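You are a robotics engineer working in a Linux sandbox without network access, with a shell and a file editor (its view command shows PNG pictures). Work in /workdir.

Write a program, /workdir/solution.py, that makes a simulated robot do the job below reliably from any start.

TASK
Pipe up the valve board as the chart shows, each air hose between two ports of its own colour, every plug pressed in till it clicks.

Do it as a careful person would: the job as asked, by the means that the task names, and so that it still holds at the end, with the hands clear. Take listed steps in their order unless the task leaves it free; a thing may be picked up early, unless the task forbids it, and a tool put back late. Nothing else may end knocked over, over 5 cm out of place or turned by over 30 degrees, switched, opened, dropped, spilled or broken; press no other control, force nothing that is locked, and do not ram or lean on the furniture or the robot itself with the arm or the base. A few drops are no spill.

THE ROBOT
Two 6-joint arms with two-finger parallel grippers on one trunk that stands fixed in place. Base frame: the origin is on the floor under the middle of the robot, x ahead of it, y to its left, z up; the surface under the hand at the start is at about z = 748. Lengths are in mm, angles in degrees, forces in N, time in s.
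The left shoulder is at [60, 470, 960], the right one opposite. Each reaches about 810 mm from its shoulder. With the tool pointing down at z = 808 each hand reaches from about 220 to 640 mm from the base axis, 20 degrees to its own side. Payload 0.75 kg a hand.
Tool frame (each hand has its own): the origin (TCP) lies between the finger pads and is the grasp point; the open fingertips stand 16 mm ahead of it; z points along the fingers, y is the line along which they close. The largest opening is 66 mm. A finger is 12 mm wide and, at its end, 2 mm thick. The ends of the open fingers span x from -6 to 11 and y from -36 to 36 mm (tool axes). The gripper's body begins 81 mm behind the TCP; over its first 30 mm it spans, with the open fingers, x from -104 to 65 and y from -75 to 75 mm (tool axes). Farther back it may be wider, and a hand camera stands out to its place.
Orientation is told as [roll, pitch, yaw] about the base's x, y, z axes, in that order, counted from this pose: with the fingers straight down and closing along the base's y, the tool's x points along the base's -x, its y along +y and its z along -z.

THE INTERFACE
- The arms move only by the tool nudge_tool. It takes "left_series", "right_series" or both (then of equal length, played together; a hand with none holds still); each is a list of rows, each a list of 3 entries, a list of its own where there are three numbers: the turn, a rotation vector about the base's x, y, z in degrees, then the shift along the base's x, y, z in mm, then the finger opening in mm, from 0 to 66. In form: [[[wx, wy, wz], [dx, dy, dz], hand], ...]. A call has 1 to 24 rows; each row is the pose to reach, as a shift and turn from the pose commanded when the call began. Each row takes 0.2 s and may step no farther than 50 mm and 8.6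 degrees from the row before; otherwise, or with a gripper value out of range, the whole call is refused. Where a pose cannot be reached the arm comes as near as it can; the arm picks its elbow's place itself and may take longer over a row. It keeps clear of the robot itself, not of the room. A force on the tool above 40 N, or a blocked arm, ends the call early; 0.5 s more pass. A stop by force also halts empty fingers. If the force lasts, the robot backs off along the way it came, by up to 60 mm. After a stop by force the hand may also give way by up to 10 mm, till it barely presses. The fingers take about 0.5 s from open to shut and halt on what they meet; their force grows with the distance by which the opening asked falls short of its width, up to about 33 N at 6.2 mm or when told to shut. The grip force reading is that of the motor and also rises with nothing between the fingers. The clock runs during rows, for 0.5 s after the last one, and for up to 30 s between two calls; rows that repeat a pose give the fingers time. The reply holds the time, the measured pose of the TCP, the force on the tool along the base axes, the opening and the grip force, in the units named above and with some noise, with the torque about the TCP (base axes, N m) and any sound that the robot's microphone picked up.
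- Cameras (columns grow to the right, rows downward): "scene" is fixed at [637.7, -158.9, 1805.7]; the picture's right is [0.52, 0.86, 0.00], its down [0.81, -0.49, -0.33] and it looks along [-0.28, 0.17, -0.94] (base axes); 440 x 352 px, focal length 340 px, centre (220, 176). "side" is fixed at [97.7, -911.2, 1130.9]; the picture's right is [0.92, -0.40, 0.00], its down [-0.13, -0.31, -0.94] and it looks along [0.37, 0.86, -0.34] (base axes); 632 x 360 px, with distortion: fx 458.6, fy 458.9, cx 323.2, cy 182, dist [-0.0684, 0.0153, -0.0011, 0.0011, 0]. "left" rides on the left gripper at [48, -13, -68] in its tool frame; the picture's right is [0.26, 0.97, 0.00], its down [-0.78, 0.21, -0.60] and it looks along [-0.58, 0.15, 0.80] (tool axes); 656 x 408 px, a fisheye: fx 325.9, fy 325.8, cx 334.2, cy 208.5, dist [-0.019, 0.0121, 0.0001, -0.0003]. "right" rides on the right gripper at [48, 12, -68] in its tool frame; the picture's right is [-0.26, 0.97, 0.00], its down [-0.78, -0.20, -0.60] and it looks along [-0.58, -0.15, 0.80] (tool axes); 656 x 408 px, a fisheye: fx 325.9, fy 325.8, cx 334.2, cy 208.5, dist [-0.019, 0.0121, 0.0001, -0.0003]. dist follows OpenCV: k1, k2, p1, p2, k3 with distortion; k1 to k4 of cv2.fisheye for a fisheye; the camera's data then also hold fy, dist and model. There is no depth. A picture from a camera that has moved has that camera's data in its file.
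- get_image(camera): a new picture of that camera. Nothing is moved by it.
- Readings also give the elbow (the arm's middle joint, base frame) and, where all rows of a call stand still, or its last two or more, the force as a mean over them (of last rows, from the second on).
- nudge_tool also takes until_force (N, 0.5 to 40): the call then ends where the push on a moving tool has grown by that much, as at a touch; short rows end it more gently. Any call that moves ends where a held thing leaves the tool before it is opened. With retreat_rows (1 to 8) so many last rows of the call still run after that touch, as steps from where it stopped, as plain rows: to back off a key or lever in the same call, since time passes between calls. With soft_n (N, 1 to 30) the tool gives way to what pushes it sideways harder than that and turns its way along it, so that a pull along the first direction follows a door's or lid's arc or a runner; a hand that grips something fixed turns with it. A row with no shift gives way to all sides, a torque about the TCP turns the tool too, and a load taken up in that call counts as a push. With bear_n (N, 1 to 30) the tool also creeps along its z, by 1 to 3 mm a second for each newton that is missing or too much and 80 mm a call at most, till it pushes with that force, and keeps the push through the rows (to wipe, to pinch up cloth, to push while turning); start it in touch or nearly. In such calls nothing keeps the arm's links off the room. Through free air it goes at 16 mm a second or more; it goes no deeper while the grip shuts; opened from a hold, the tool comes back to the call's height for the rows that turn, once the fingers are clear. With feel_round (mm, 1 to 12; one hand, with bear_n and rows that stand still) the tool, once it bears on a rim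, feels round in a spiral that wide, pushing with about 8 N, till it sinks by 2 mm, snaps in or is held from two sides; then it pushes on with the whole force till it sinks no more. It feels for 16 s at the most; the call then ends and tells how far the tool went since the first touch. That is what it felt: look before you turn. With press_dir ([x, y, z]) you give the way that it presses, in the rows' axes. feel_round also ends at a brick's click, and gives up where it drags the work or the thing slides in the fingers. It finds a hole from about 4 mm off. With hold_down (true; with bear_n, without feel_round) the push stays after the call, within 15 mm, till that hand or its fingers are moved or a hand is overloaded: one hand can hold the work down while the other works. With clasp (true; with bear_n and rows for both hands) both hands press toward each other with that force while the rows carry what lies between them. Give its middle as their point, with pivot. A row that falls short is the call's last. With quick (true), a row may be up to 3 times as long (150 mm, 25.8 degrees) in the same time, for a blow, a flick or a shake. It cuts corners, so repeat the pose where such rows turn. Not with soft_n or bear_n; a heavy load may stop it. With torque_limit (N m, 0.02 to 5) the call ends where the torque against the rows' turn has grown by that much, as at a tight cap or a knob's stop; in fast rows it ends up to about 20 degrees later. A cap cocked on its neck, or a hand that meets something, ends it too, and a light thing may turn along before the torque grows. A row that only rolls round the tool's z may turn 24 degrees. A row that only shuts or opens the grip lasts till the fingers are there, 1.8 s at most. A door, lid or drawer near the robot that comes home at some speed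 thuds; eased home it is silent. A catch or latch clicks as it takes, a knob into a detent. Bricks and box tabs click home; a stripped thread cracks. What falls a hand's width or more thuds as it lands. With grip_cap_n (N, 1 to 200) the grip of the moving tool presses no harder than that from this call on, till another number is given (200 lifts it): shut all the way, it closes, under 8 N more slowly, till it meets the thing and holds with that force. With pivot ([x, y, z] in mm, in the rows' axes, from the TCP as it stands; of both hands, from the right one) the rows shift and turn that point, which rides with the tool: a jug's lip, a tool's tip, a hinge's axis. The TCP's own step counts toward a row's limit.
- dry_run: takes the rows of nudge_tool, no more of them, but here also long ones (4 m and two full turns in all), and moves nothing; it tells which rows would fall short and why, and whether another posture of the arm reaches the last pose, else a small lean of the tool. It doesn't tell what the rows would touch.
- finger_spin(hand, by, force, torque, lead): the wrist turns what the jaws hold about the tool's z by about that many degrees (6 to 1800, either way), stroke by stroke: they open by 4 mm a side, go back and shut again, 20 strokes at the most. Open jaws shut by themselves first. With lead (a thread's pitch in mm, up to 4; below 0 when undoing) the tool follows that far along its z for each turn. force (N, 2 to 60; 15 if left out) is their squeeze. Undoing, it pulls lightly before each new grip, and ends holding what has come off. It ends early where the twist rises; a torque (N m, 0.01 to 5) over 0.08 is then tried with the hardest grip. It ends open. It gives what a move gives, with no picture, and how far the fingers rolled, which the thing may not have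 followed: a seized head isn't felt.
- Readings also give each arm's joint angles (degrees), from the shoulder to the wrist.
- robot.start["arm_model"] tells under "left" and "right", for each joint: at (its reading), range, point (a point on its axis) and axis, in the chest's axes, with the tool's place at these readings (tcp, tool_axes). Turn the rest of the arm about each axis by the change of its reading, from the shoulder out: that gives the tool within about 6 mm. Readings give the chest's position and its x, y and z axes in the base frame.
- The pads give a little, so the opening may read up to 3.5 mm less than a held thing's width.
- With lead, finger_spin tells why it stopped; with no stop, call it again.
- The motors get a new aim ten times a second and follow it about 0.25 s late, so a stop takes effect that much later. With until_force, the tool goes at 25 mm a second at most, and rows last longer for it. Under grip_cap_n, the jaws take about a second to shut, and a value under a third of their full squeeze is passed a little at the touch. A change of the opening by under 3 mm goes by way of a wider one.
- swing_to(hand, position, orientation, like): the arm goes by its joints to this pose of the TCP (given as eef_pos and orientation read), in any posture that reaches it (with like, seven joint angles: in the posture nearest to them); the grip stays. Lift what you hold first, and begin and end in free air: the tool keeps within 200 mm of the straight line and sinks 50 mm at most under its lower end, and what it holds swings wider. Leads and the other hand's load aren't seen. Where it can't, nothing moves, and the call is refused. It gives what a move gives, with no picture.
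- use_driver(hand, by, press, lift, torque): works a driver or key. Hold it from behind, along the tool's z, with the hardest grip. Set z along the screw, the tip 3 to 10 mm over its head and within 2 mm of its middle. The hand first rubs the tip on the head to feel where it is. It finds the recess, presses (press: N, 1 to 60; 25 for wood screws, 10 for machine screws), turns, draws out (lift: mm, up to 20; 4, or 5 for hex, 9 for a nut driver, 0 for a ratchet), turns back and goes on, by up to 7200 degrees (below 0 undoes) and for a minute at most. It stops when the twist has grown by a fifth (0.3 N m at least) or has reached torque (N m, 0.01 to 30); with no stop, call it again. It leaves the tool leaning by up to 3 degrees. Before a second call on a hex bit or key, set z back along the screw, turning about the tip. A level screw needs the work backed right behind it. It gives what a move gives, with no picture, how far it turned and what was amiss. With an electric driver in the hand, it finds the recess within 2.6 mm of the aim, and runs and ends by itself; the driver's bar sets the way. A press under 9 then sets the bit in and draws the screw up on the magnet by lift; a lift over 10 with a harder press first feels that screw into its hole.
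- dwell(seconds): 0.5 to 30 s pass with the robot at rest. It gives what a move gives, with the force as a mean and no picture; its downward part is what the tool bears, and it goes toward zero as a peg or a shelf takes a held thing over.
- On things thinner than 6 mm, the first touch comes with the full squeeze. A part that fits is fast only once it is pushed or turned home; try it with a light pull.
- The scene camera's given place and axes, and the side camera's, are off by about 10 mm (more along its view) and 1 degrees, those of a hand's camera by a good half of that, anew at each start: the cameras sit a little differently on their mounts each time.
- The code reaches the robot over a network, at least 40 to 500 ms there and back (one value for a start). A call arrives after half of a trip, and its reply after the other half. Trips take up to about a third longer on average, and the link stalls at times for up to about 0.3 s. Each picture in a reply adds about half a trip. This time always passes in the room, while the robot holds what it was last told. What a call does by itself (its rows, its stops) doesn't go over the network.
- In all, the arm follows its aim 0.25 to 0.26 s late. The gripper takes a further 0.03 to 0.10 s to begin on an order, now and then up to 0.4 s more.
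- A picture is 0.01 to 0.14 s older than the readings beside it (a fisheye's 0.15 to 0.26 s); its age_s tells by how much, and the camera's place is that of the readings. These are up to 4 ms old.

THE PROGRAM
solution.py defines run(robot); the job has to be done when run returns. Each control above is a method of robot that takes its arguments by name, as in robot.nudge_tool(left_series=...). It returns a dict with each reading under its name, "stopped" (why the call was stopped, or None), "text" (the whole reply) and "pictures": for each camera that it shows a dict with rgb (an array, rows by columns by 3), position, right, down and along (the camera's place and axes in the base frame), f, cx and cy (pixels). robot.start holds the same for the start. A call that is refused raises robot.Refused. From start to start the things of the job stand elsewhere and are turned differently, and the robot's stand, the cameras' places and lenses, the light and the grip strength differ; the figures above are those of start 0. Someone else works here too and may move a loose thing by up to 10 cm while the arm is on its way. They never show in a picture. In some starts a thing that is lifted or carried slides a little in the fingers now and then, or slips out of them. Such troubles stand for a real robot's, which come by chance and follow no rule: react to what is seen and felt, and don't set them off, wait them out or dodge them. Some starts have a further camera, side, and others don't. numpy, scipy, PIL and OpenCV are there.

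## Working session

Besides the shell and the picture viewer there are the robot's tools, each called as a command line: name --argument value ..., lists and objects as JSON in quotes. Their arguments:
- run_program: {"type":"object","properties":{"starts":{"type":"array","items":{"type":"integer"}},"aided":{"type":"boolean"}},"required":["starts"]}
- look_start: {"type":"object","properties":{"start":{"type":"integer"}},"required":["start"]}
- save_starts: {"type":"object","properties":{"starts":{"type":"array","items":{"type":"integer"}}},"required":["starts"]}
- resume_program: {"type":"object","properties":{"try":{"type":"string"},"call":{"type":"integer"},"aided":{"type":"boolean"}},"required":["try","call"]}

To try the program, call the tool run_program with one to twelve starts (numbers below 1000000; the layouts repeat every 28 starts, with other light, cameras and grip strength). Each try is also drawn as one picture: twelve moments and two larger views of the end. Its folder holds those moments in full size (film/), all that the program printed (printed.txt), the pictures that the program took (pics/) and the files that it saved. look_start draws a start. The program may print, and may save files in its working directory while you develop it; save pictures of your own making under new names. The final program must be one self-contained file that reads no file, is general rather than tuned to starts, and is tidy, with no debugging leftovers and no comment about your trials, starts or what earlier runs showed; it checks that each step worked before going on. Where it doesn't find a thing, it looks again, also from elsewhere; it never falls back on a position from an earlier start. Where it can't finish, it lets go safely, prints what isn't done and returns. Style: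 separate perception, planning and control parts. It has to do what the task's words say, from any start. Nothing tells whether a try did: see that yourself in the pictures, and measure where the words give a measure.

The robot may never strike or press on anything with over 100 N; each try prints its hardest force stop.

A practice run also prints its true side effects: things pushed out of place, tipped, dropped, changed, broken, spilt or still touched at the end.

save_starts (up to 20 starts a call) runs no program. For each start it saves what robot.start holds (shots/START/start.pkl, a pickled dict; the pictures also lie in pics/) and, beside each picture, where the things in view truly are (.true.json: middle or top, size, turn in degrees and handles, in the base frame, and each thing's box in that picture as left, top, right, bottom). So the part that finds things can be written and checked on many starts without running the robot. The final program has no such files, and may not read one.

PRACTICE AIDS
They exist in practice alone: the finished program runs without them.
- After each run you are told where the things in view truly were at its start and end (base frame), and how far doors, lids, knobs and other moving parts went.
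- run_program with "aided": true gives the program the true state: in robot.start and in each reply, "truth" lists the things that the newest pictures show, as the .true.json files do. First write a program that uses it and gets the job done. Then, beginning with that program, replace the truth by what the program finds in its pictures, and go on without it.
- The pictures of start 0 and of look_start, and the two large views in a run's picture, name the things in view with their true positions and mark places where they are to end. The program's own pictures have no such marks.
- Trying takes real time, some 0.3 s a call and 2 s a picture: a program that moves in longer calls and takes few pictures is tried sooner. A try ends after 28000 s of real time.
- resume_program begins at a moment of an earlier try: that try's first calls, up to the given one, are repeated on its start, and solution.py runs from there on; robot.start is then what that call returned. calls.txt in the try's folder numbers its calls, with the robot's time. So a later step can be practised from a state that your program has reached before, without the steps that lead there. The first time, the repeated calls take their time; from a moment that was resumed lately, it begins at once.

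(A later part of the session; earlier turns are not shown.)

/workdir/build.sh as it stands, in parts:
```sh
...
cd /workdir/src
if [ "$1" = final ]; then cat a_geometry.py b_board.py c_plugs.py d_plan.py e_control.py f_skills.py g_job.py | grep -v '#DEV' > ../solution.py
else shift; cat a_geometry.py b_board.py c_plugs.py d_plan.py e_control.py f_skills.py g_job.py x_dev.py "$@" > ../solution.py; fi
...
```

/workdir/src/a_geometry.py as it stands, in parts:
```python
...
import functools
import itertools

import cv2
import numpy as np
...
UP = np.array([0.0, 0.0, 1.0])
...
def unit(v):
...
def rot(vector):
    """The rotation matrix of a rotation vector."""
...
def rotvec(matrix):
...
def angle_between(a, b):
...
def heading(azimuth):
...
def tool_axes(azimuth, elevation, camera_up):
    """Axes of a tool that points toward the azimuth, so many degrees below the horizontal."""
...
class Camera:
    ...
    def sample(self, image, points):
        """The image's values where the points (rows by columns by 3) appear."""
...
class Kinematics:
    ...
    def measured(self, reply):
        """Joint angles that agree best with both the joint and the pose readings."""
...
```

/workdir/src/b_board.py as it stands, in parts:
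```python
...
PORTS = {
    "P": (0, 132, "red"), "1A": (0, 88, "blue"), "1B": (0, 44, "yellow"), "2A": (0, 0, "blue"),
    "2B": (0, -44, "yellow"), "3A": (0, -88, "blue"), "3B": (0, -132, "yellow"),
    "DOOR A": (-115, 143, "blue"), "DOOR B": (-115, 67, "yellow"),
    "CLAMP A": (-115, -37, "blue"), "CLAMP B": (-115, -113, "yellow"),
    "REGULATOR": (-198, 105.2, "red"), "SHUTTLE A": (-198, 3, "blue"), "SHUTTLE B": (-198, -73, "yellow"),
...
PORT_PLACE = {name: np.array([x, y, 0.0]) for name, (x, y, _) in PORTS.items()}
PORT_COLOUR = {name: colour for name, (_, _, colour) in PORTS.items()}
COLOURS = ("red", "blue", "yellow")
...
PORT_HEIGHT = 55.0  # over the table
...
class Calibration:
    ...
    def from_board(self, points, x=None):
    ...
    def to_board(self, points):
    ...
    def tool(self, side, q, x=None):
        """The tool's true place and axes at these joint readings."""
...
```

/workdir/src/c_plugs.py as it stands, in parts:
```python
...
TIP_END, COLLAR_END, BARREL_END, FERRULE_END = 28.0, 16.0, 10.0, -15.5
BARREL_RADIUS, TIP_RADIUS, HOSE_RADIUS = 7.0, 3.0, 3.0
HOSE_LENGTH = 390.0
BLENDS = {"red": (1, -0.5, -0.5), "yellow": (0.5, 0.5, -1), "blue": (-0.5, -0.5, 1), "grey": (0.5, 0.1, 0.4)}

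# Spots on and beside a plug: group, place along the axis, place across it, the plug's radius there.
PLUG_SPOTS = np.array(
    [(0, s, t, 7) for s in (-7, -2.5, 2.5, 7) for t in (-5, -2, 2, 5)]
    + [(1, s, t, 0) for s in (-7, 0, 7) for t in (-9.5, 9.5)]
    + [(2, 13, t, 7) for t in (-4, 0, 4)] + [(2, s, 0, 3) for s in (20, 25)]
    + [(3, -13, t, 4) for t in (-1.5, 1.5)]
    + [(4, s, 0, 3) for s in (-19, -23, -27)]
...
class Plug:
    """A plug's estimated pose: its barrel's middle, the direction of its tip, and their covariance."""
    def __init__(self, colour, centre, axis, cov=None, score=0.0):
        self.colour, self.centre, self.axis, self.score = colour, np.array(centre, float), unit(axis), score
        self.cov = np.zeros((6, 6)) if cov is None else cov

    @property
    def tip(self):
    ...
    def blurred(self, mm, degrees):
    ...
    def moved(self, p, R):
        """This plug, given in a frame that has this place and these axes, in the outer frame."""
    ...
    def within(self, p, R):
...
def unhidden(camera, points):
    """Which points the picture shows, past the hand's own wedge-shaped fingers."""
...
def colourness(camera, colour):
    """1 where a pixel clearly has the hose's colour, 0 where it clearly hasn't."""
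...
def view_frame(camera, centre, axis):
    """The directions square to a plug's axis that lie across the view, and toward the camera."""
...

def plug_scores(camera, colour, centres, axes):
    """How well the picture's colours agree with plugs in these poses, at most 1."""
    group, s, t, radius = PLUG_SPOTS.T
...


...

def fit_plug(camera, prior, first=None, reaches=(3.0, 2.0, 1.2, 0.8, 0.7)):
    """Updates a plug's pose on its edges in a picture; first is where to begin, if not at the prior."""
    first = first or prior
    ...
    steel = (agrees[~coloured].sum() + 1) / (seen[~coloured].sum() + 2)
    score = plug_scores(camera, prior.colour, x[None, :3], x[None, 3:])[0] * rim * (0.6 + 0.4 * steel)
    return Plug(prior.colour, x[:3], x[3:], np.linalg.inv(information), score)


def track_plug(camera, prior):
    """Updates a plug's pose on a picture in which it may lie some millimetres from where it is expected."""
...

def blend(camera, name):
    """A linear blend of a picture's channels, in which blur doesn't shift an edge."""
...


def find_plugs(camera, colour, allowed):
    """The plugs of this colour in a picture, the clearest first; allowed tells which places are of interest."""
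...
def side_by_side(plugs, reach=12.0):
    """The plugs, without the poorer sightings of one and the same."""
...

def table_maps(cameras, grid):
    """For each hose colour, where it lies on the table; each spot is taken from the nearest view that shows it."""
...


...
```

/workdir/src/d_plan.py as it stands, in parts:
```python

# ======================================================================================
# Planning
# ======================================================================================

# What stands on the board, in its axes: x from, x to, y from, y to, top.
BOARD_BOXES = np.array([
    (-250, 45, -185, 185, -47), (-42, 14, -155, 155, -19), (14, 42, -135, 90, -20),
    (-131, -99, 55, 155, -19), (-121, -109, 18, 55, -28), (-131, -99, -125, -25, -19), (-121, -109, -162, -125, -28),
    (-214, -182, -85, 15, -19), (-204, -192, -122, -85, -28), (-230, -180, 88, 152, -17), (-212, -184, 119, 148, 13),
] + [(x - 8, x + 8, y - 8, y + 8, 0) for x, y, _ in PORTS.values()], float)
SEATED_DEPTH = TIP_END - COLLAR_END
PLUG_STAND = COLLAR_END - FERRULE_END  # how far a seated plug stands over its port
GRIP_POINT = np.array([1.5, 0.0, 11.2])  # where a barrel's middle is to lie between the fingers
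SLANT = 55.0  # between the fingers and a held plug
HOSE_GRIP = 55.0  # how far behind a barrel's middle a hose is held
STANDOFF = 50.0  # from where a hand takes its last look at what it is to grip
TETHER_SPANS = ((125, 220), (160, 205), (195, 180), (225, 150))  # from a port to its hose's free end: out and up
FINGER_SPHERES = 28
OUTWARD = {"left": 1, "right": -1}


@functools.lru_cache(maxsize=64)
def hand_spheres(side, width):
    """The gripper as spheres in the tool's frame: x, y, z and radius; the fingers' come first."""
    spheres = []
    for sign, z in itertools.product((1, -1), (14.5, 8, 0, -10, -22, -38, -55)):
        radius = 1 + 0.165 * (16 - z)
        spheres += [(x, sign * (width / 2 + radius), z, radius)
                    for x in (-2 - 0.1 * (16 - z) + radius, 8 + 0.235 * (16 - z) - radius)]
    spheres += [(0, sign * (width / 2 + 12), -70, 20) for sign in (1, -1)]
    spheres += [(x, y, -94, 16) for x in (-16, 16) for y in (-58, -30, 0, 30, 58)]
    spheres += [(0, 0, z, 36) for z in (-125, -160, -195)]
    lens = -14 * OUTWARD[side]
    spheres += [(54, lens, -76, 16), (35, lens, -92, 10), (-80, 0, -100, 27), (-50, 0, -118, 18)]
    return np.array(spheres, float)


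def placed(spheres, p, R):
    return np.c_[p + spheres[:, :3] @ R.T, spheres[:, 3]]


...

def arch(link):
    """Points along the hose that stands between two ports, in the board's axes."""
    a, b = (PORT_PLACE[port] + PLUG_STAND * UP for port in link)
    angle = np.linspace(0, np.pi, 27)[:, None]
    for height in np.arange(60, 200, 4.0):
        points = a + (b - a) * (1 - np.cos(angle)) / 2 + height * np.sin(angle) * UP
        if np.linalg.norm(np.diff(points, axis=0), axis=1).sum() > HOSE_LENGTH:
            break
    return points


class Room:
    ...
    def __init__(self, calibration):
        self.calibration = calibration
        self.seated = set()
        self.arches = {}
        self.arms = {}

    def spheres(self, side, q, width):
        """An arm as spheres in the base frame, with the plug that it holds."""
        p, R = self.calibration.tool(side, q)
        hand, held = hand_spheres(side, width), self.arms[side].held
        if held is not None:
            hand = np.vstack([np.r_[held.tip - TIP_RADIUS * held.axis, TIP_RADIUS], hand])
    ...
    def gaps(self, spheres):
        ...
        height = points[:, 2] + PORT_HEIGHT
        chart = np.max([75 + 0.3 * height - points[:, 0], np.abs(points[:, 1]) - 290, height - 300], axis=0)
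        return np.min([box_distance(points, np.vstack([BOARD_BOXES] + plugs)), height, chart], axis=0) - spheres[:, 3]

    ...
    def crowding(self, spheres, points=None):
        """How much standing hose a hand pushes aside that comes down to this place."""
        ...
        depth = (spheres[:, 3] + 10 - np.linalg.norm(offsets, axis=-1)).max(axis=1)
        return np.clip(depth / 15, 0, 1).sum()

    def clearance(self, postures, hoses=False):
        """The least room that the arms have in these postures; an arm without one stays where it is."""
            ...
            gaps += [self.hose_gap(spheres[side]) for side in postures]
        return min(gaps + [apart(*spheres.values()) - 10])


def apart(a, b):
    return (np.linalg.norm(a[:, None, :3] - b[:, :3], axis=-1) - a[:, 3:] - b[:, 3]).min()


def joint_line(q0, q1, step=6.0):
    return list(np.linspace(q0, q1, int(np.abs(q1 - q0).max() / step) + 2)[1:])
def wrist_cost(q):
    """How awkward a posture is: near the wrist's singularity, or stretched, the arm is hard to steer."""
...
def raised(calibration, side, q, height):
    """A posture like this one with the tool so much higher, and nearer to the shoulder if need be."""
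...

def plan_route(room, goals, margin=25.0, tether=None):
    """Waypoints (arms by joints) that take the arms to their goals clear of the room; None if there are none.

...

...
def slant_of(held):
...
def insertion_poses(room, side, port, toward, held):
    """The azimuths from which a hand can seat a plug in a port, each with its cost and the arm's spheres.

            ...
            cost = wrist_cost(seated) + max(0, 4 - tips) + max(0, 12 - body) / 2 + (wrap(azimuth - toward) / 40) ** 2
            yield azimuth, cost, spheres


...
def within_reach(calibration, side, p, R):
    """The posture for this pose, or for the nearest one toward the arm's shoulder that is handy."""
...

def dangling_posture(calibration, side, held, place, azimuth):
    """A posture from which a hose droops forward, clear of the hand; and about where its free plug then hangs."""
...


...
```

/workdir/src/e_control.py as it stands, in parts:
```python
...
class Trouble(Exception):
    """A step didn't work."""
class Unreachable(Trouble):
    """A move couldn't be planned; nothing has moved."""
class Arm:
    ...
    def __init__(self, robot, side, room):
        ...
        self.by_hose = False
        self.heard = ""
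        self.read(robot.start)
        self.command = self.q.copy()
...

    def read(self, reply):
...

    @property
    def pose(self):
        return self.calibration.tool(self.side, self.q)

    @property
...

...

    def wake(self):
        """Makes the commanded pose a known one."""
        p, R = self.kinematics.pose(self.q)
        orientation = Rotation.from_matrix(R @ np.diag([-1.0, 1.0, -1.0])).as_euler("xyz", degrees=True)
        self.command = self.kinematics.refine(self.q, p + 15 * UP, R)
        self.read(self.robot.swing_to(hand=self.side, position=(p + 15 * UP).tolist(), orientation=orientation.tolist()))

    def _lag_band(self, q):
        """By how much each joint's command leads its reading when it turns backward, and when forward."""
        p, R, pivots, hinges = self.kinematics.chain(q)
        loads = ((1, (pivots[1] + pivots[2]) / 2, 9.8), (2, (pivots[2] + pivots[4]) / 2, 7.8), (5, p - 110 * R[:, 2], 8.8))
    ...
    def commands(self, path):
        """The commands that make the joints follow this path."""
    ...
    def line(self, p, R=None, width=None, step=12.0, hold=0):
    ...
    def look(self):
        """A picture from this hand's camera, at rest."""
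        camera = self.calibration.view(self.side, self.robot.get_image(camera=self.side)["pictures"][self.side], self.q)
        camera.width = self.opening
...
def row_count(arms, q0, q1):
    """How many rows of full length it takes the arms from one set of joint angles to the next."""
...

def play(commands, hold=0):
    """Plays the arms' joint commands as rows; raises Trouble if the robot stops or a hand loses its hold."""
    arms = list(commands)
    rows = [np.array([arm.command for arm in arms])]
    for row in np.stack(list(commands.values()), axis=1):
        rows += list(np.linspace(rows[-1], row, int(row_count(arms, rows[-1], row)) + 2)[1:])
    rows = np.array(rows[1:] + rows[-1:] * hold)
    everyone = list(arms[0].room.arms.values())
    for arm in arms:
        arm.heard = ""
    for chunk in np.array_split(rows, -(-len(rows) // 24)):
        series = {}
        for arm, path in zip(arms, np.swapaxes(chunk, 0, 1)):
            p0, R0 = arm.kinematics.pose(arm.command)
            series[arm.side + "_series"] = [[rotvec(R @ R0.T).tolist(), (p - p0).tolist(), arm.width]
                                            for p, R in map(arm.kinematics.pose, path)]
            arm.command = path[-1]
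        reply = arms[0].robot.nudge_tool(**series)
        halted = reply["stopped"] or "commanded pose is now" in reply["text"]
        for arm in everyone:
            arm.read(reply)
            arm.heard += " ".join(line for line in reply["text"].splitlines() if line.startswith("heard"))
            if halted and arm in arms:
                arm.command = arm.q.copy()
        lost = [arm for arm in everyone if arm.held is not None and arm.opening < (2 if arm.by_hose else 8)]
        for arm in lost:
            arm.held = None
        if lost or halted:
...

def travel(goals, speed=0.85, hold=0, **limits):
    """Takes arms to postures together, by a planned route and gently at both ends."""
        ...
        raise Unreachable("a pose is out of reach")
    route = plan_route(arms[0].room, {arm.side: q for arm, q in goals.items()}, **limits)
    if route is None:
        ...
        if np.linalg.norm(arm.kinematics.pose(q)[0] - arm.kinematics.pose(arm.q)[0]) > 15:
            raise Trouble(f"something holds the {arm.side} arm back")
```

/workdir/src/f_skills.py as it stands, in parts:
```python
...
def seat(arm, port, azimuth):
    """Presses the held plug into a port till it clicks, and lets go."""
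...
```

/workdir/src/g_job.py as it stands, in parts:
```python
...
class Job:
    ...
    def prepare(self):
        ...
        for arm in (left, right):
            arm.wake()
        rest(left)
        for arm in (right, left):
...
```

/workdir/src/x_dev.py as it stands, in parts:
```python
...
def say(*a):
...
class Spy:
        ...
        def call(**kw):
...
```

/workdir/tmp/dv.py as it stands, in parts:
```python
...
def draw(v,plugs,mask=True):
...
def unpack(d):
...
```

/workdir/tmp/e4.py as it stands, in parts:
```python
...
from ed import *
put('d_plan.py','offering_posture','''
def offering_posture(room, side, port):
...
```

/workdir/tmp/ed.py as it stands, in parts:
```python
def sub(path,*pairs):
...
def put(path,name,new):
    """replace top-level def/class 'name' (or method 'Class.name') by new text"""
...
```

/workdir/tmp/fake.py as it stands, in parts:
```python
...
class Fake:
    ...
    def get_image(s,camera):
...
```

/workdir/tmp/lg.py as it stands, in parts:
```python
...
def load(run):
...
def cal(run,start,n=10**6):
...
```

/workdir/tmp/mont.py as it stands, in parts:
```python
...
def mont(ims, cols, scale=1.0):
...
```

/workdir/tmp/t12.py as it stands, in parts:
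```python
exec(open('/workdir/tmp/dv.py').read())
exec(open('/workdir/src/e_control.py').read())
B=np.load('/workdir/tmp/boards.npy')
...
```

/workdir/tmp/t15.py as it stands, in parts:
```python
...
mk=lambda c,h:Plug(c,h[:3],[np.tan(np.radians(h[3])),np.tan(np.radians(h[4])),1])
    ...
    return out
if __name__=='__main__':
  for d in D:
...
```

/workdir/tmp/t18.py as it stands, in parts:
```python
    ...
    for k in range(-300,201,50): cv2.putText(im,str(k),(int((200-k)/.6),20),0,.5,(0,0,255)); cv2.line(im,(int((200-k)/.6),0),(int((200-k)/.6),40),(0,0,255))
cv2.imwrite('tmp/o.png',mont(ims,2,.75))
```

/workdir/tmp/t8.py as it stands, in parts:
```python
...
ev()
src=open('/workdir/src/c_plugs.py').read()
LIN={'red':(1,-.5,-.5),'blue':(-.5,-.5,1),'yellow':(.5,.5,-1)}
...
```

```bash
cd /workdir; cp -r src old/src_011; cat > tmp/e1.py <<'E'
exec(open('/workdir/tmp/ed.py').read())
put('c_plugs.py','plug_scores','''
def plug_scores(camera, colour, centres, axes, shaded=False):
    """How well the picture's colours agree with plugs in these poses, at most 1; a shaded barrel may look black."""
    group, s, t, radius = PLUG_SPOTS.T
    across, toward = view_frame(camera, centres, axes)
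    local = np.array([s, t, np.sqrt(np.maximum(radius ** 2 - t ** 2, 0))]).T
    points = centres[:, None] + local @ np.stack([axes, across, toward], axis=1)
    values, seen = camera.sample(colourness(camera, colour), points), unhidden(camera, points)
    if shaded:
        black = np.clip((45.0 - camera.sample(camera.rgb, points).max(axis=-1)) / 15, 0, 1)
        values = np.maximum(values, black * (group == 0) * (np.abs(t) < 3))
    members = (group[:, None] == np.arange(6)) / np.bincount(group.astype(int))
    weight, unseen = seen @ members, np.array([0, 0.15, 0.15, 0.15, 0.6, 0.15])
    barrel, beside, steel, ferrule, hose, by_hose = (((values * seen) @ members + 0.05 * unseen) / (weight + 0.05)).T
    shape = (1 - beside) * (1 - steel) * (1 - 0.4 * ferrule) * (0.5 + 0.5 * hose * (1 - by_hose))
    return barrel ** 2 * shape * np.minimum(weight[:, 0] / 0.6, 1)
''')
sub('c_plugs.py','def fit_plug(camera, prior, first=None, reaches=(3.0, 2.0, 1.2, 0.8, 0.7)):','def fit_plug(camera, prior, first=None, reaches=(3.0, 2.0, 1.2, 0.8, 0.7), shaded=False):',
'score = plug_scores(camera, prior.colour, x[None, :3], x[None, 3:])[0] * rim','score = plug_scores(camera, prior.colour, x[None, :3], x[None, 3:], shaded)[0] * rim',
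'def blend(camera, name):','''def held_plug(camera, held):
    """Where a plug lies between the fingers, in the tool's frame; it may have slid or turned since it was last seen."""
    closing = np.array([0.0, 1.0, 0.0])
    centre, axis = held.centre * [1, 0, 1], unit(held.axis * [1, 0, 1])
    square = np.cross(closing, axis)
    steps = np.array(list(itertools.product(np.arange(-9, 9.1, 1.5), (-6, -3, 0, 3, 6), (-1, 0, 1))))
    centres = centre + steps @ [axis, square, closing]
    p, R = camera.tool

    def fitted(turn, doubt):
        prior = Plug(held.colour, centre, axis).blurred((4, 0.7, 4), (0.1, 1.5, 0.1))
        prior.cov[3:, 3:] += np.radians(doubt) ** 2 * np.outer(square, square)
        turned = R @ rot(turn * closing) @ axis
        scores = plug_scores(camera, held.colour, p + centres @ R.T, np.tile(turned, (len(steps), 1)), shaded=True)
        first = Plug(held.colour, p + R @ centres[np.argmax(scores - 0.004 * np.abs(steps) @ [1, 2, 3])], turned)
        return fit_plug(camera, prior.moved(p, R), first, (2.0, 1.2, 0.8, 0.7, 0.7), shaded=True).within(p, R)

    steady, turned = fitted(0, 2), max((fitted(turn, 12) for turn in range(-36, 37, 12)), key=lambda plug: plug.score)
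    return turned if turned.score > max(steady.score + 0.08, 0.3) else steady


def blend(camera, name):''')
E
python3 tmp/e1.py; cat > tmp/t16.py <<'E'
exec(open('/workdir/tmp/t15.py').read().split("if __name__")[0])
import time
R=[];ims=[]
for d in D:
    v=unpack(d); held=mk(PORT_COLOUR[d['port']],d['prior']); H=heading(d['az']); A=heading(d['az']+90)
    t=time.time(); h=held_plug(v,held); t=time.time()-t; p=h.moved(*v.tool)
    e=(d['true']-p.centre-9*p.axis) if d['true'] is not None else np.full(3,np.nan)
    r=[d['tilt'] or 0,e@H,e@A,np.degrees(p.axis@H),np.degrees(p.axis@A),p.score]; R.append(r)
    if p.score<0.25 or abs(slant_of(h)-slant_of(held))>5 or r[0]>5 or abs(r[1]-1.7)>1.8:
        print(d['run'][:3],d['run'][9:],d['n'],d['port'][:9].ljust(9),v.side[0],np.round(r,2),h.centre.round(1),round(slant_of(h)),'%.2fs'%t)
        im=draw(v,[p],mask=False)[20:290,220:450].copy(); cv2.putText(im,d['run'][9:]+' %d'%d['n'],(5,260),0,.5,(0,255,0)); ims.append(im)
R=np.array(R); ok=(R[:,0]<5)&(R[:,5]>.2)&np.isfinite(R[:,1]); print(len(R),ok.sum()); print(R[ok].mean(0),R[ok].std(0))
cv2.imwrite('tmp/o.png',mont(ims[:18],6,.95))
E
OMP_NUM_THREADS=1 python3 tmp/t16.py
```

```text
010 12 172 2A        r [ 1.    1.7  -1.84  1.76  0.37  0.12] [ 1.   1.6 11.4] 54 0.27s
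010 7 78 1B        l [ 3.   -0.41  0.19  1.52 -0.34  0.41] [-0.3  0.5 13.6] 54 0.32s
011 0 587 SHUTTLE B r [  0.      nan    nan -28.11   0.96   0.39] [ 3.7 -0.9 16.9] 84 0.37s
011 0 617 SHUTTLE B r [ 0.     nan   nan -1.68 -2.63  0.12] [-2.  -0.5 13.1] 56 0.38s
011 0 647 SHUTTLE B r [0.    nan  nan 0.03 5.03 0.1 ] [-4.4  0.8 10.2] 57 0.37s
011 0 658 SHUTTLE B r [0.    nan  nan 1.72 6.47 0.1 ] [-4.9  0.  10.6] 55 0.37s
011 0 669 SHUTTLE B r [0.    nan  nan 2.76 7.14 0.11] [-5.2 -0.1 11.2] 55 0.36s
011 0 680 SHUTTLE B r [0.    nan  nan 2.03 6.99 0.12] [-5.2  0.  11.3] 55 0.37s
011 0 691 SHUTTLE B r [0.    nan  nan 2.91 7.41 0.11] [-6.   0.  12.8] 55 0.37s
011 20 85 2A        r [ 4.    1.06 -0.86  0.73  0.17  0.23] [ 3.  -0.6  7.9] 57 0.38s
011 20 106 DOOR A    l [ 2.    2.05 -0.51 -0.62 -1.36  0.22] [-0.6 -0.1 11.4] 55 0.37s
011 20 214 DOOR B    l [ 4.    1.24 -0.69 -5.97  0.61  0.55] [ 0.8 -0.1 11.7] 61 0.35s
011 20 356 CLAMP B   l [ 0.     nan   nan -9.09  0.4   0.59] [ 4.  -0.2  9. ] 62 0.37s
011 20 436 3A        r [ 5.    2.46 -0.43  0.83  0.07  0.01] [ 3.7 -0.3  6.7] 54 0.38s
011 20 557 3A        r [ 4.    0.87 -1.    0.06 -1.36  0.01] [ 3.6 -0.3  7.4] 54 0.38s
011 20 708 3A        r [ 3.    3.78 -1.07  0.12 -1.3   0.01] [4.1 0.  6.1] 52 0.38s
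011 20 829 3A        r [ 4.    5.03 -1.49 -0.49 -1.61  0.  ] [4.8 0.4 4.6] 52 0.37s
011 20 931 1B        l [4.   0.47 0.24 0.76 0.6  0.22] [ 1.2 -0.1 10.1] 55 0.35s
011 25 244 DOOR B    l [ 2.   -0.72 -1.04 -0.78  1.67  0.34] [5.1 0.1 5.7] 57 0.36s
011 5 642 REGULATOR r [ 16.     1.64  -0.29 -18.2   -1.22   0.75] [8.2 0.1 7.1] 71 0.39s
011 5 672 REGULATOR r [ 4.   -6.11 -1.4  -2.43  2.64  0.16] [-4.9  0.9  3.8] 55 0.38s
011 5 731 REGULATOR r [  5.   -12.55  -0.1    0.05  -1.47   0.05] [-7.7  0.3  8.6] 54 0.39s
011 7 283 3A        r [ 1.   -0.18  0.53  4.45 -1.13  0.33] [ 3.9 -0.6  7.8] 51 0.39s
011 7 304 CLAMP A   l [  9.     2.92   0.13 -11.94   1.37   0.46] [-0.6 -0.1 14.4] 68 0.39s
66 35
[ 2.34  1.52 -0.05 -0.69  0.13  0.41] [1.29 0.94 0.63 1.9  1.   0.1 ]
```

View /workdir/tmp/o.png

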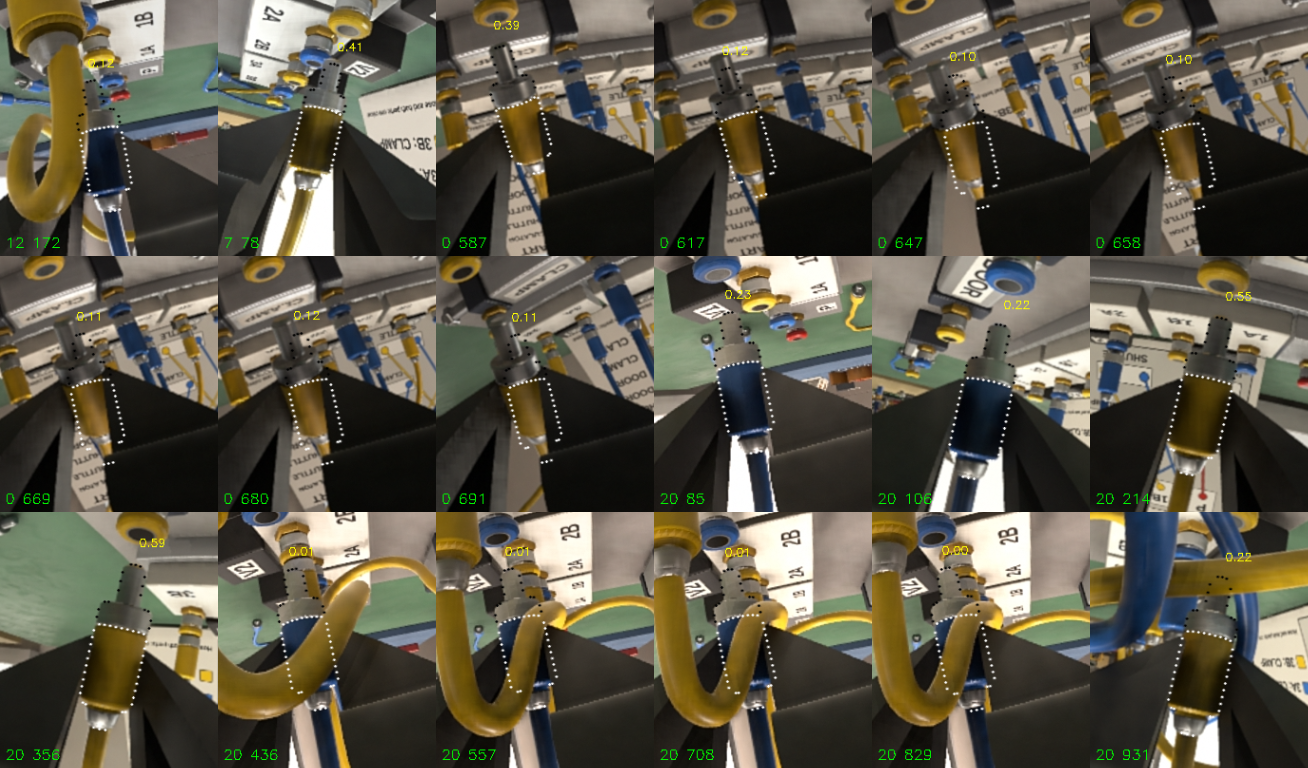

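```bash
cd /workdir; cat > tmp/t19.py <<'E'
exec(open('/workdir/tmp/lg.py').read())
import re
for run in sorted(os.path.basename(d) for d in glob.glob('runs/'+sys.argv[1]+'*')):
    start,log=load(run); L=open(f'runs/{run}/log.txt').read().splitlines(); C=cal(run,start); prev=None; out=[]
    for i,l in enumerate(L):
        m=re.match(r'\[(\d+) .*SEAT (\w+) (.*?) \[',l)
        if not m: continue
        n,side,port=int(m[1]),m[2],m[3]
        if PORTS[port][0]==0: prev=port; continue
        if prev is None: continue
        last=next(x[2] for x in log[n:0:-1] if x[0]!='get_image'); p0=C.tool(side,C.kinematics[side].measured(last))[0]
        rows=np.array([r[1] for r in log[n+1][1].get(side+'_series',[[0,[0,0,0]]])]); P=np.vstack([p0,p0+rows]); d=np.linalg.norm(P-C.port(prev),axis=1)
        h=next((x for x in L[i:i+12] if ' hold ' in x),''); s=re.search(r'\] \[ *(\S+)',h.split('hold')[1]) if h else None
        out.append('%s %.0f/%.0f/%.0f z%.0f'%(port[:2]+port[-1],d[0],d.max(),d[-1],P[:,2].max()-795)); prev=None
    print(run,' | '.join(out))
E
python3 tmp/t19.py 011
```

```text
011_start0 DOA 251/262/212 z234 | DOB 252/398/330 z365 | CLA 259/399/296 z351 | CLB 254/404/328 z335 | SHB 247/382/329 z362
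011_start2 DOB 251/259/214 z226
011_start20 DOA 253/263/214 z233 | DOB 252/396/324 z363 | CLB 258/404/329 z338 | CLA 263/334/310 z302
011_start25 DOA 250/263/207 z235 | DOB 249/398/308 z350 | CLA 257/384/384 z352
011_start3 
011_start4 
011_start5 DOA 253/261/209 z231 | DOB 248/386/315 z364 | CLA 250/394/304 z362 | CLB 251/400/322 z366 | SHB 247/377/332 z358 | RER 245/394/296 z361
011_start7 DOA 250/258/211 z225 | DOB 252/398/324 z363 | CLA 251/399/333 z348
```

```bash
cd /workdir; cat > tmp/e2.py <<'E'
exec(open('/workdir/tmp/ed.py').read())
# ---------------- perception
sub('c_plugs.py','max(steady.score + 0.08, 0.3) else steady','max(steady.score + 0.08, 0.3) and angle_between(turned.axis, axis) > 8 else steady',
"""    return turned if turned.score > max(steady.score + 0.08, 0.3) and angle_between(turned.axis, axis) > 8 else steady""",
"""    return turned if turned.score > max(steady.score + 0.08, 0.3) and angle_between(turned.axis, axis) > 8 else steady""",
'HOSE_LENGTH = 390.0\n','HOSE_LENGTH = 390.0\nSEATED_DEPTH = TIP_END - COLLAR_END\nPLUG_STAND = COLLAR_END - FERRULE_END  # how far a seated plug stands over its port\n',
'''        self.cov = np.zeros((6, 6)) if cov is None else cov
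''','''        self.cov = np.zeros((6, 6)) if cov is None else cov
        self.room, self.uncovered = 7.0, True  # the free width beside a lying plug, and whether its hose is free
''',
'def table_maps(cameras, grid):','''def stray_plugs(cameras, calibration, seated):
    """The plugs that lie on the board or hang over it."""
    fixed = np.array([calibration.port(port) + (COLLAR_END if port in seated else -2) * UP for port in PORTS])

    def over_board(points):
        x, y, z = calibration.to_board(points).T
        return (x > -275) & (x < 90) & (np.abs(y) < 215) & (z > -75) & (z < 200)

    return side_by_side([plug for camera, colour in itertools.product(cameras, COLOURS)
                         for plug in find_plugs(camera, colour, over_board)
                         if np.linalg.norm(np.cross(fixed - camera.p, unit(plug.centre - camera.p)), axis=1).min() > 7], 25)


def seated_score(camera, calibration, port):
    """How clearly a picture shows a plug that stands all the way down in a port."""
    expected = Plug(PORT_COLOUR[port], calibration.port(port) + COLLAR_END * UP, -UP)
    if not unhidden(camera, expected.centre[None])[0]:
        return 0.0
    seen = track_plug(camera, expected.blurred((1, 1, 4), 3))
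    say('  seated', port, (seen.centre - expected.centre).round(1), round(seen.score, 2))  #DEV
    return seen.score * (np.linalg.norm(seen.centre - expected.centre) < 4)


def table_maps(cameras, grid):''')
open('/workdir/src/c_plugs.py','a').write('''

# ======================================================================================
# Perception: the chart
# ======================================================================================

# The chart leans back.  Its pose is the middle of its foot and its turn, in the board's axes.
CHART_LEAN, CHART_WIDTH, CHART_HEIGHT = 60.0, 424.0, 262.0
# It shows each port as a dot: how far up its slope, and how far to the left.
CHART_DOTS = {name: np.array([217 + 0.83 * x, 70 + 0.72 * y]) for name, (x, y, _) in PORTS.items()}
VALVE_PORTS = [name for name, (x, _, _) in PORTS.items() if x == 0]


def on_chart(pose, spots):
    """Spots of the chart as points in the board's axes."""
    slope = rot([0, -CHART_LEAN, 0])[:, :2]
    return np.array([pose[0], pose[1], -PORT_HEIGHT]) + np.asarray(spots, float) @ (rot(pose[2] * UP) @ slope).T


def find_chart(camera, calibration):
    """The pose of the chart at which its dots agree best with a picture, and the share of them that do."""
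    maps = {colour: cv2.GaussianBlur(colourness(camera, colour), (0, 0), 2.0) for colour in COLOURS}
    best = (0.0, np.array([150.0, 0, 0]))
    for reach, step in (((110, 220, 30), (5, 5, 3)), ((8, 8, 4), (1, 1, 0.5))):
        xs, ys, turns = (np.arange(-r, r + 0.1, s) + middle for r, s, middle in zip(reach, step, best[1]))
        shifts = np.stack(np.meshgrid(xs, ys, [0.0], indexing="ij"), axis=-1)[:, :, 0]
        for turn in turns:
            dots = on_chart((0, 0, turn), list(CHART_DOTS.values()))
            scores = np.mean([camera.sample(maps[PORT_COLOUR[name]], calibration.from_board(shifts + dot))
                              for name, dot in zip(CHART_DOTS, dots)], axis=0)
            cell = np.unravel_index(np.argmax(scores), scores.shape)
            if scores[cell] > best[0]:
                best = scores[cell], np.r_[shifts[cell][:2], turn]
    return best[1], best[0]


def read_chart(camera, calibration, pose):
    """The pairs of ports that the chart's lines join; None unless each port has just one line."""
    def drawn(a, b):
        way = CHART_DOTS[b] - CHART_DOTS[a]
        spots = (CHART_DOTS[a] + np.linspace(0.1, 0.9, 40)[:, None, None] * way
                 + np.arange(-2, 2.1)[:, None] * unit([-way[1], way[0]]))
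        values = camera.sample(colourness(camera, PORT_COLOUR[a]), calibration.from_board(on_chart(pose, spots)))
        return np.mean(values.max(axis=1) > 0.3) > 0.7

    links = [(a, b) for a in VALVE_PORTS for b in PORTS
             if b not in VALVE_PORTS and PORT_COLOUR[a] == PORT_COLOUR[b] and drawn(a, b)]
    return links if sorted(port for link in links for port in link) == sorted(PORTS) else None
''')
# ---------------- planning
sub('d_plan.py','SEATED_DEPTH = TIP_END - COLLAR_END\nPLUG_STAND = COLLAR_END - FERRULE_END  # how far a seated plug stands over its port\n','',
'FINGER_SPHERES = 28\n','LONGEST_SPAN = 285.0  # between the places where a hose is held, if it is to stay slack\nFINGER_SPHERES = 28\n',
'''        self.seated = set()
        self.arches = {}
        self.arms = {}
''','''        self.arms = {}
        self.chart = np.array([75.0, 0, 0])
        self.seated = set()
        self.arches = {}
        self.anchor = None  # the port in which the other end of the hose in work is seated
        self.sounds = []
''',
'''        chart = np.max([75 + 0.3 * height - points[:, 0], np.abs(points[:, 1]) - 290, height - 300], axis=0)
''','''        x, y, _ = ((points - on_chart(self.chart, (0, 0))) @ rot(self.chart[2] * UP)).T
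        before = height * np.cos(np.radians(CHART_LEAN)) - x * np.sin(np.radians(CHART_LEAN))
        chart = np.max([before - 5, np.abs(y) - CHART_WIDTH / 2 - 3, height - CHART_HEIGHT - 5], axis=0)
''',
'''        return min(gaps + [apart(*spheres.values()) - 10])
''','''        return min(gaps + [apart(*spheres.values()) - 10])

    def span(self, postures):
        """How far apart the hands, or a hand and a port, hold a hose's ends; 0 if one end is free."""
        ends = [self.calibration.tool(side, postures.get(side, arm.q))[0] for side, arm in self.arms.items() if arm.held is not None]
        ends += [self.calibration.port(self.anchor)] if self.anchor else []
        return np.linalg.norm(ends[0] - ends[-1]) if ends else 0.0
''',
'''        return np.clip(depth / 15, 0, 1).sum()''','''        return np.clip(depth / 15, 0, 1).sum()''')
put('d_plan.py','plan_route','''
def plan_route(room, goals, margin=25.0):
    """Waypoints (arms by joints) that take the arms to their goals; None if there are none.

    They keep clear of the room, of standing hoses if they can, and leave a held hose slack."""
    sides, calibration = list(goals), room.calibration
    q0, q1 = np.array([room.arms[side].q for side in sides]), np.array(list(goals.values()))

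    def lifted(q, height):
        return np.array([raised(calibration, side, joints, height) for side, joints in zip(sides, q)]) if height else q

    routes, heights = [], (0, 50, 110, 200)
    starts, ends = ({height: lifted(q, height) for height in heights} for q in (q0, q1))
    for up, down in sorted(itertools.product(heights, repeat=2), key=sum):
        a, b = starts[up], ends[down]
        routes.append([a, b, q1])
        if len(sides) == 2:
            routes += [[a, a + (b - a) * share, b, q1] for share in ([[0.7], [0.1]], [[0.1], [0.7]])]
    paths = [[dict(zip(sides, q)) for a, b in zip([q0] + route, route) for q in joint_line(a, b)] for route in routes]
    longest = max(LONGEST_SPAN, *(room.span(dict(zip(sides, q))) + 5 for q in (q0, q1)))
    options = [(route, path) for route, path in zip(routes, paths) if all(room.span(q) < longest for q in path)]

    def passable(path, hoses):
        first, last = (room.clearance(dict(zip(sides, q)), hoses) for q in (q0, q1))
        away = (np.abs(np.array([list(q.values()) for q in path]) - end).max(axis=(1, 2)) for end in (q0, q1))
        return all(room.clearance(q, hoses) > min(margin, first - 2 + 0.3 * a, last - 2 + 0.3 * b) for q, a, b in zip(path, *away))

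    def brushing(option):
        return sum(room.crowding(room.spheres(side, q[side], room.arms[side].width)) for q in option[1] for side in sides)

    clear = next((route for route, path in options if passable(path, hoses=True)), None)
    return clear or next((route for route, path in sorted(options, key=brushing) if passable(path, hoses=False)), None)
''')
put('d_plan.py','arch','''
def arch(link):
    """Points along the hose that stands between two ports, in the board's axes; its stiff ends have more of them."""
    a, b = (PORT_PLACE[port] + PLUG_STAND * UP for port in link)
    angle = np.linspace(0, np.pi, 27)[:, None]
    for height in np.arange(60, 200, 4.0):
        points = a + (b - a) * (1 - np.cos(angle)) / 2 + height * np.sin(angle) * UP
        if np.linalg.norm(np.diff(points, axis=0), axis=1).sum() > HOSE_LENGTH:
            break
    return np.vstack([points] + [end + np.outer(np.linspace(-10, 10, 20), UP) for end in (a, b)])
''')
sub('d_plan.py','''            yield azimuth, cost, spheres
''','''            p, R = calibration.tool(side, seated)
            sight = np.linspace(p + R @ calibration.seat(side)[0], calibration.port(port), 7)[:-1]
            yield azimuth, cost, np.vstack([spheres, np.c_[sight, np.full(len(sight), 6.0)]])
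''','''each with its cost and the arm's spheres.''','''each with its cost and the room that it takes.''',
'''def dangling_posture(''','''def tip_up_posture(calibration, side, held, place, azimuth):
    """A posture from which a hose hangs steeply down, its plug's tip raised toward the azimuth."""
    for rise in (55, 40, 20):
        q = within_reach(calibration, side, np.array(place, float), tool_axes(azimuth, slant_of(held) - rise, True))
        if q is not None and wrist_cost(q) < 5:
            return q
    return None


def dangling_posture(''')
# ---------------- control
sub('e_control.py','        self.heard = ""\n        self.read(robot.start)','        self.read(robot.start)',
'''    @property
    def pose(self):''','''    def call(self, name, **arguments):
        """Calls the robot, and notes both arms' readings and what was heard."""
        try:
            reply = getattr(self.robot, name)(**arguments)
        except self.robot.Refused as refusal:
            raise Unreachable(str(refusal)) from refusal
        heard = " ".join(line for line in reply["text"].splitlines() if line.startswith("heard"))
        self.room.sounds += re.findall("snap|pop", heard)
        if name != "get_image":
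            for arm in self.room.arms.values():
                arm.read(reply)
        return reply

    @property
    def pose(self):''',
'''self.robot.get_image(camera=self.side)["pictures"]''','''self.call("get_image", camera=self.side)["pictures"]''',
'''    @property
    def force(self):
        return np.array(self.reply[self.side + "_contact_force"])
''','''    @property
    def force(self):
        return np.array(self.reply[self.side + "_contact_force"])
''',
'def travel(goals, speed=0.85, hold=0, **limits):','def travel(goals, speed=0.85, hold=0):',
'for arm, q in goals.items()}, **limits)','for arm, q in goals.items()})',
'''            raise Trouble(f"something holds the {arm.side} arm back")''','''            arm.wake()
            raise Trouble(f"something holds the {arm.side} arm back")''')
put('e_control.py','Arm.wake','''
    def wake(self):
        """Makes the commanded pose a known one: about the one that holds the tool where it is."""
        command = self.q + np.mean(self._lag_band(self.q), axis=0)
        p, R = self.kinematics.pose(command)
        orientation = Rotation.from_matrix(R @ np.diag([-1.0, 1.0, -1.0])).as_euler("xyz", degrees=True)
        self.call("swing_to", hand=self.side, position=p.tolist(), orientation=orientation.tolist(),
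                  like=list(self.reply[self.side + "_joint angles"]))
        self.command = command
''')
put('e_control.py','play','''
def play(commands, hold=0):
    """Plays the arms' joint commands as rows; raises Trouble if the robot stops or a hand loses its hold."""
    arms = list(commands)
    rows = [np.array([arm.command for arm in arms])]
    for row in np.stack(list(commands.values()), axis=1):
        rows += list(np.linspace(rows[-1], row, int(row_count(arms, rows[-1], row)) + 2)[1:])
    rows = np.array(rows[1:] + rows[-1:] * hold)
    everyone = (arms[0], arms[0].other)
    for chunk in np.array_split(rows, -(-len(rows) // 24)):
        series = {}
        for arm, path in zip(arms, np.swapaxes(chunk, 0, 1)):
            p0, R0 = arm.kinematics.pose(arm.command)
            series[arm.side + "_series"] = [[rotvec(R @ R0.T).tolist(), (p - p0).tolist(), arm.width]
                                            for p, R in map(arm.kinematics.pose, path)]
        reply = arms[0].call("nudge_tool", **series)
        for arm, command in zip(arms, chunk[-1]):
            arm.command = command
        halted = reply["stopped"] or "commanded pose is now" in reply["text"]
        for arm in everyone if halted else ():
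            arm.wake()
        lost = [arm for arm in everyone if arm.held is not None and arm.opening < (2 if arm.by_hose else 8)]
        for arm in lost:
            arm.held = None
        if lost or halted:
            raise Trouble(f"the {lost[0].side} hand lost its hold" if lost else reply["stopped"] or "a move fell short")
''')
sub('a_geometry.py','import itertools\n','import itertools\nimport re\n')
E
python3 tmp/e2.py; grep -h "heard" runs/011*/log.txt | sed 's/.*TEXT//' | sed -E 's/[0-9.]+/N/g' | sort | uniq -c | sort -rn | head; grep -h -B1 -A3 "left the tool\|lost its" runs/0*/log.txt | cut -c1-260 | head -12; cat tmp/fk.py | head -60
```

```text
     43  ['heard: snap']
     11 [N Ns]   push N tip [ -N  -N -N] F [N, N, N] w N heard: snap
     10 [N Ns]   push N tip [ -N   N -N] F [N, -N, N] w N heard: snap
      4 [N Ns]   push N tip [ -N   N -N] F [-N, N, N] w N heard: snap
      3 [N Ns]   push N tip [ -N  -N -N] F [-N, -N, N] w N heard: snap
      3  ['heard: pop']
      2 [N Ns]   push N tip [ -N  -N -N] F [N, -N, N] w N heard: snap
      2 [N Ns]   push N tip [ -N  -N  -N] F [N, N, N] w N heard: snap
      2 [N Ns]   push N tip [ -N   N -N ] F [N, -N, N] w N heard: snap
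      2 [N Ns]   push N tip [  N  -N -N] F [N, N, N] w N heard: snap
[47 94s] 1B -60 port [537.04  -8.16 796.31]
[48 95s]    TEXT ['stopped in row 1 (left hand): the held thing left the tool; the commanded pose is now the measured one']
--
[49 111s]   hold [-2.7  -1.24 15.71] [55.32 -2.89] tip [20.32 -2.04 31.64] score 0.19 w 9.5
[50 113s]    TEXT ['stopped in row 3 (left hand): the held thing left the tool; the commanded pose is now the measured one']
[50 113s] Traceback (most recent call last):
  File "solution.py", line 1572, in run
    try: main(robot)
--
  File "solution.py", line 1206, in play
    raise Trouble(f"the {lost[0].side} hand lost its hold" if lost else reply["stopped"] or "a move fell short")
<run_path>.Trouble: the left hand lost its hold
# kinematic dry run of solution.py with stubbed perception
import sys,os,pickle,json,glob,numpy as np,time
sys.path.insert(0,'/workdir/tmp'); from fake import Fake
def make(st):
    G={}; exec(compile(open('/workdir/solution.py').read(),'solution.py','exec'),G)
    class F(Fake):
        def dwell(s,seconds): return s.reply()
        def reply(s):
            r=Fake.reply(s); r['text']='heard: snap'; r['stopped']=None; r.pop('truth',None)
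            for k in s.K:
                a=G['ARMS'].get(k); r[k+'_width']=max(G['THICK'][k],s.w[k])
            return r
    G['ARMS']={}; G['GONE']=[]; G['THICK']={'left':12.7,'right':12.7}
    f=F(st,G); truth=f.start.pop('truth'); Plug=G['Plug']; b=np.load('/workdir/tmp/boards.npy')[st]
    def lying(views,z,allowed):
        out=[]
        P=[(t['name'].split()[0],np.array(t['centre']),t['yaw']) for t in truth if 'plug' in t['name']]
        far=max([t for t in truth if t['name']=='blue air hose'],key=lambda t:t['centre'][0])['centre']
        P+=[('blue',np.array([far[0]+d,far[1]-115,747]),0) for d in(-22,22)]+[('yellow',np.array([b[0]+40+d,b[1]-270,747]),0) for d in(-22,22)]
        for c,p,yaw in P:
            ax=G['heading'](yaw-90); ax=ax*np.sign(ax[1]*(b[1]-p[1])); p=p-9*ax; p[2]=z+7
            if allowed(p[None])[0] and not any(c==c2 and np.linalg.norm(p-p2)<75 for c2,p2 in G['GONE']): out.append(Plug(c,p,ax,score=0.6))
        return out
    def judge(plugs,m,c):
        for p in plugs: p.room=17; p.uncovered=True
    G['lying_plugs']=lying; G['judge_plugs']=judge; G['table_maps']=lambda *a:None
    G['track_plug']=lambda v,p:Plug(p.colour,p.centre,p.axis,p.cov,0.6)
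    def fp(view,colour,allowed):
        ray=view.tool[1]@G['rot']([0,-18,0])[:,2]; c=view.p+ray*260
        return [Plug(colour,c,[0.1,0,-1],np.eye(6)*0.01,0.6)]
    G['find_plugs']=fp
    learn=G['Calibration'].learn
    def l2(s,cam,names):
        if cam.rgb.max()>0: return learn(s,cam,names)
        cam=s.place(cam); cam.ports=[]; return cam
    G['Calibration'].learn=l2
    push=G['push']; G['push']=lambda arm,spot,R,force,rows=2:(push(arm,spot,R,0.1*force,rows),11)[1]
    co=G['close_on']
    def co2(arm,plug,by_hose):
        if plug.centre[2]<770: G['GONE'].append((plug.colour,plug.centre))
        G['THICK'][arm.side]=4.5 if by_hose else 12.7; co(arm,plug,by_hose)
    G['close_on']=co2
    return G,f
if __name__=='__main__':
    for st in map(int,sys.argv[1:]):
        d=f'/tmp/fk/x_start{st}'; os.makedirs(d,exist_ok=True); os.chdir(d); G,f=make(st); t=time.time(); G['run'](f)
        L=open('log.txt').read().splitlines(); print(st,'%.0fs'%(time.time()-t),*[l[:110] for l in L if not l.split(']',1)[-1].startswith('  ') and 'ports' not in l and 'SEAT' not in l and 'calibrated' not in l][-14:],sep='\n   ')
```

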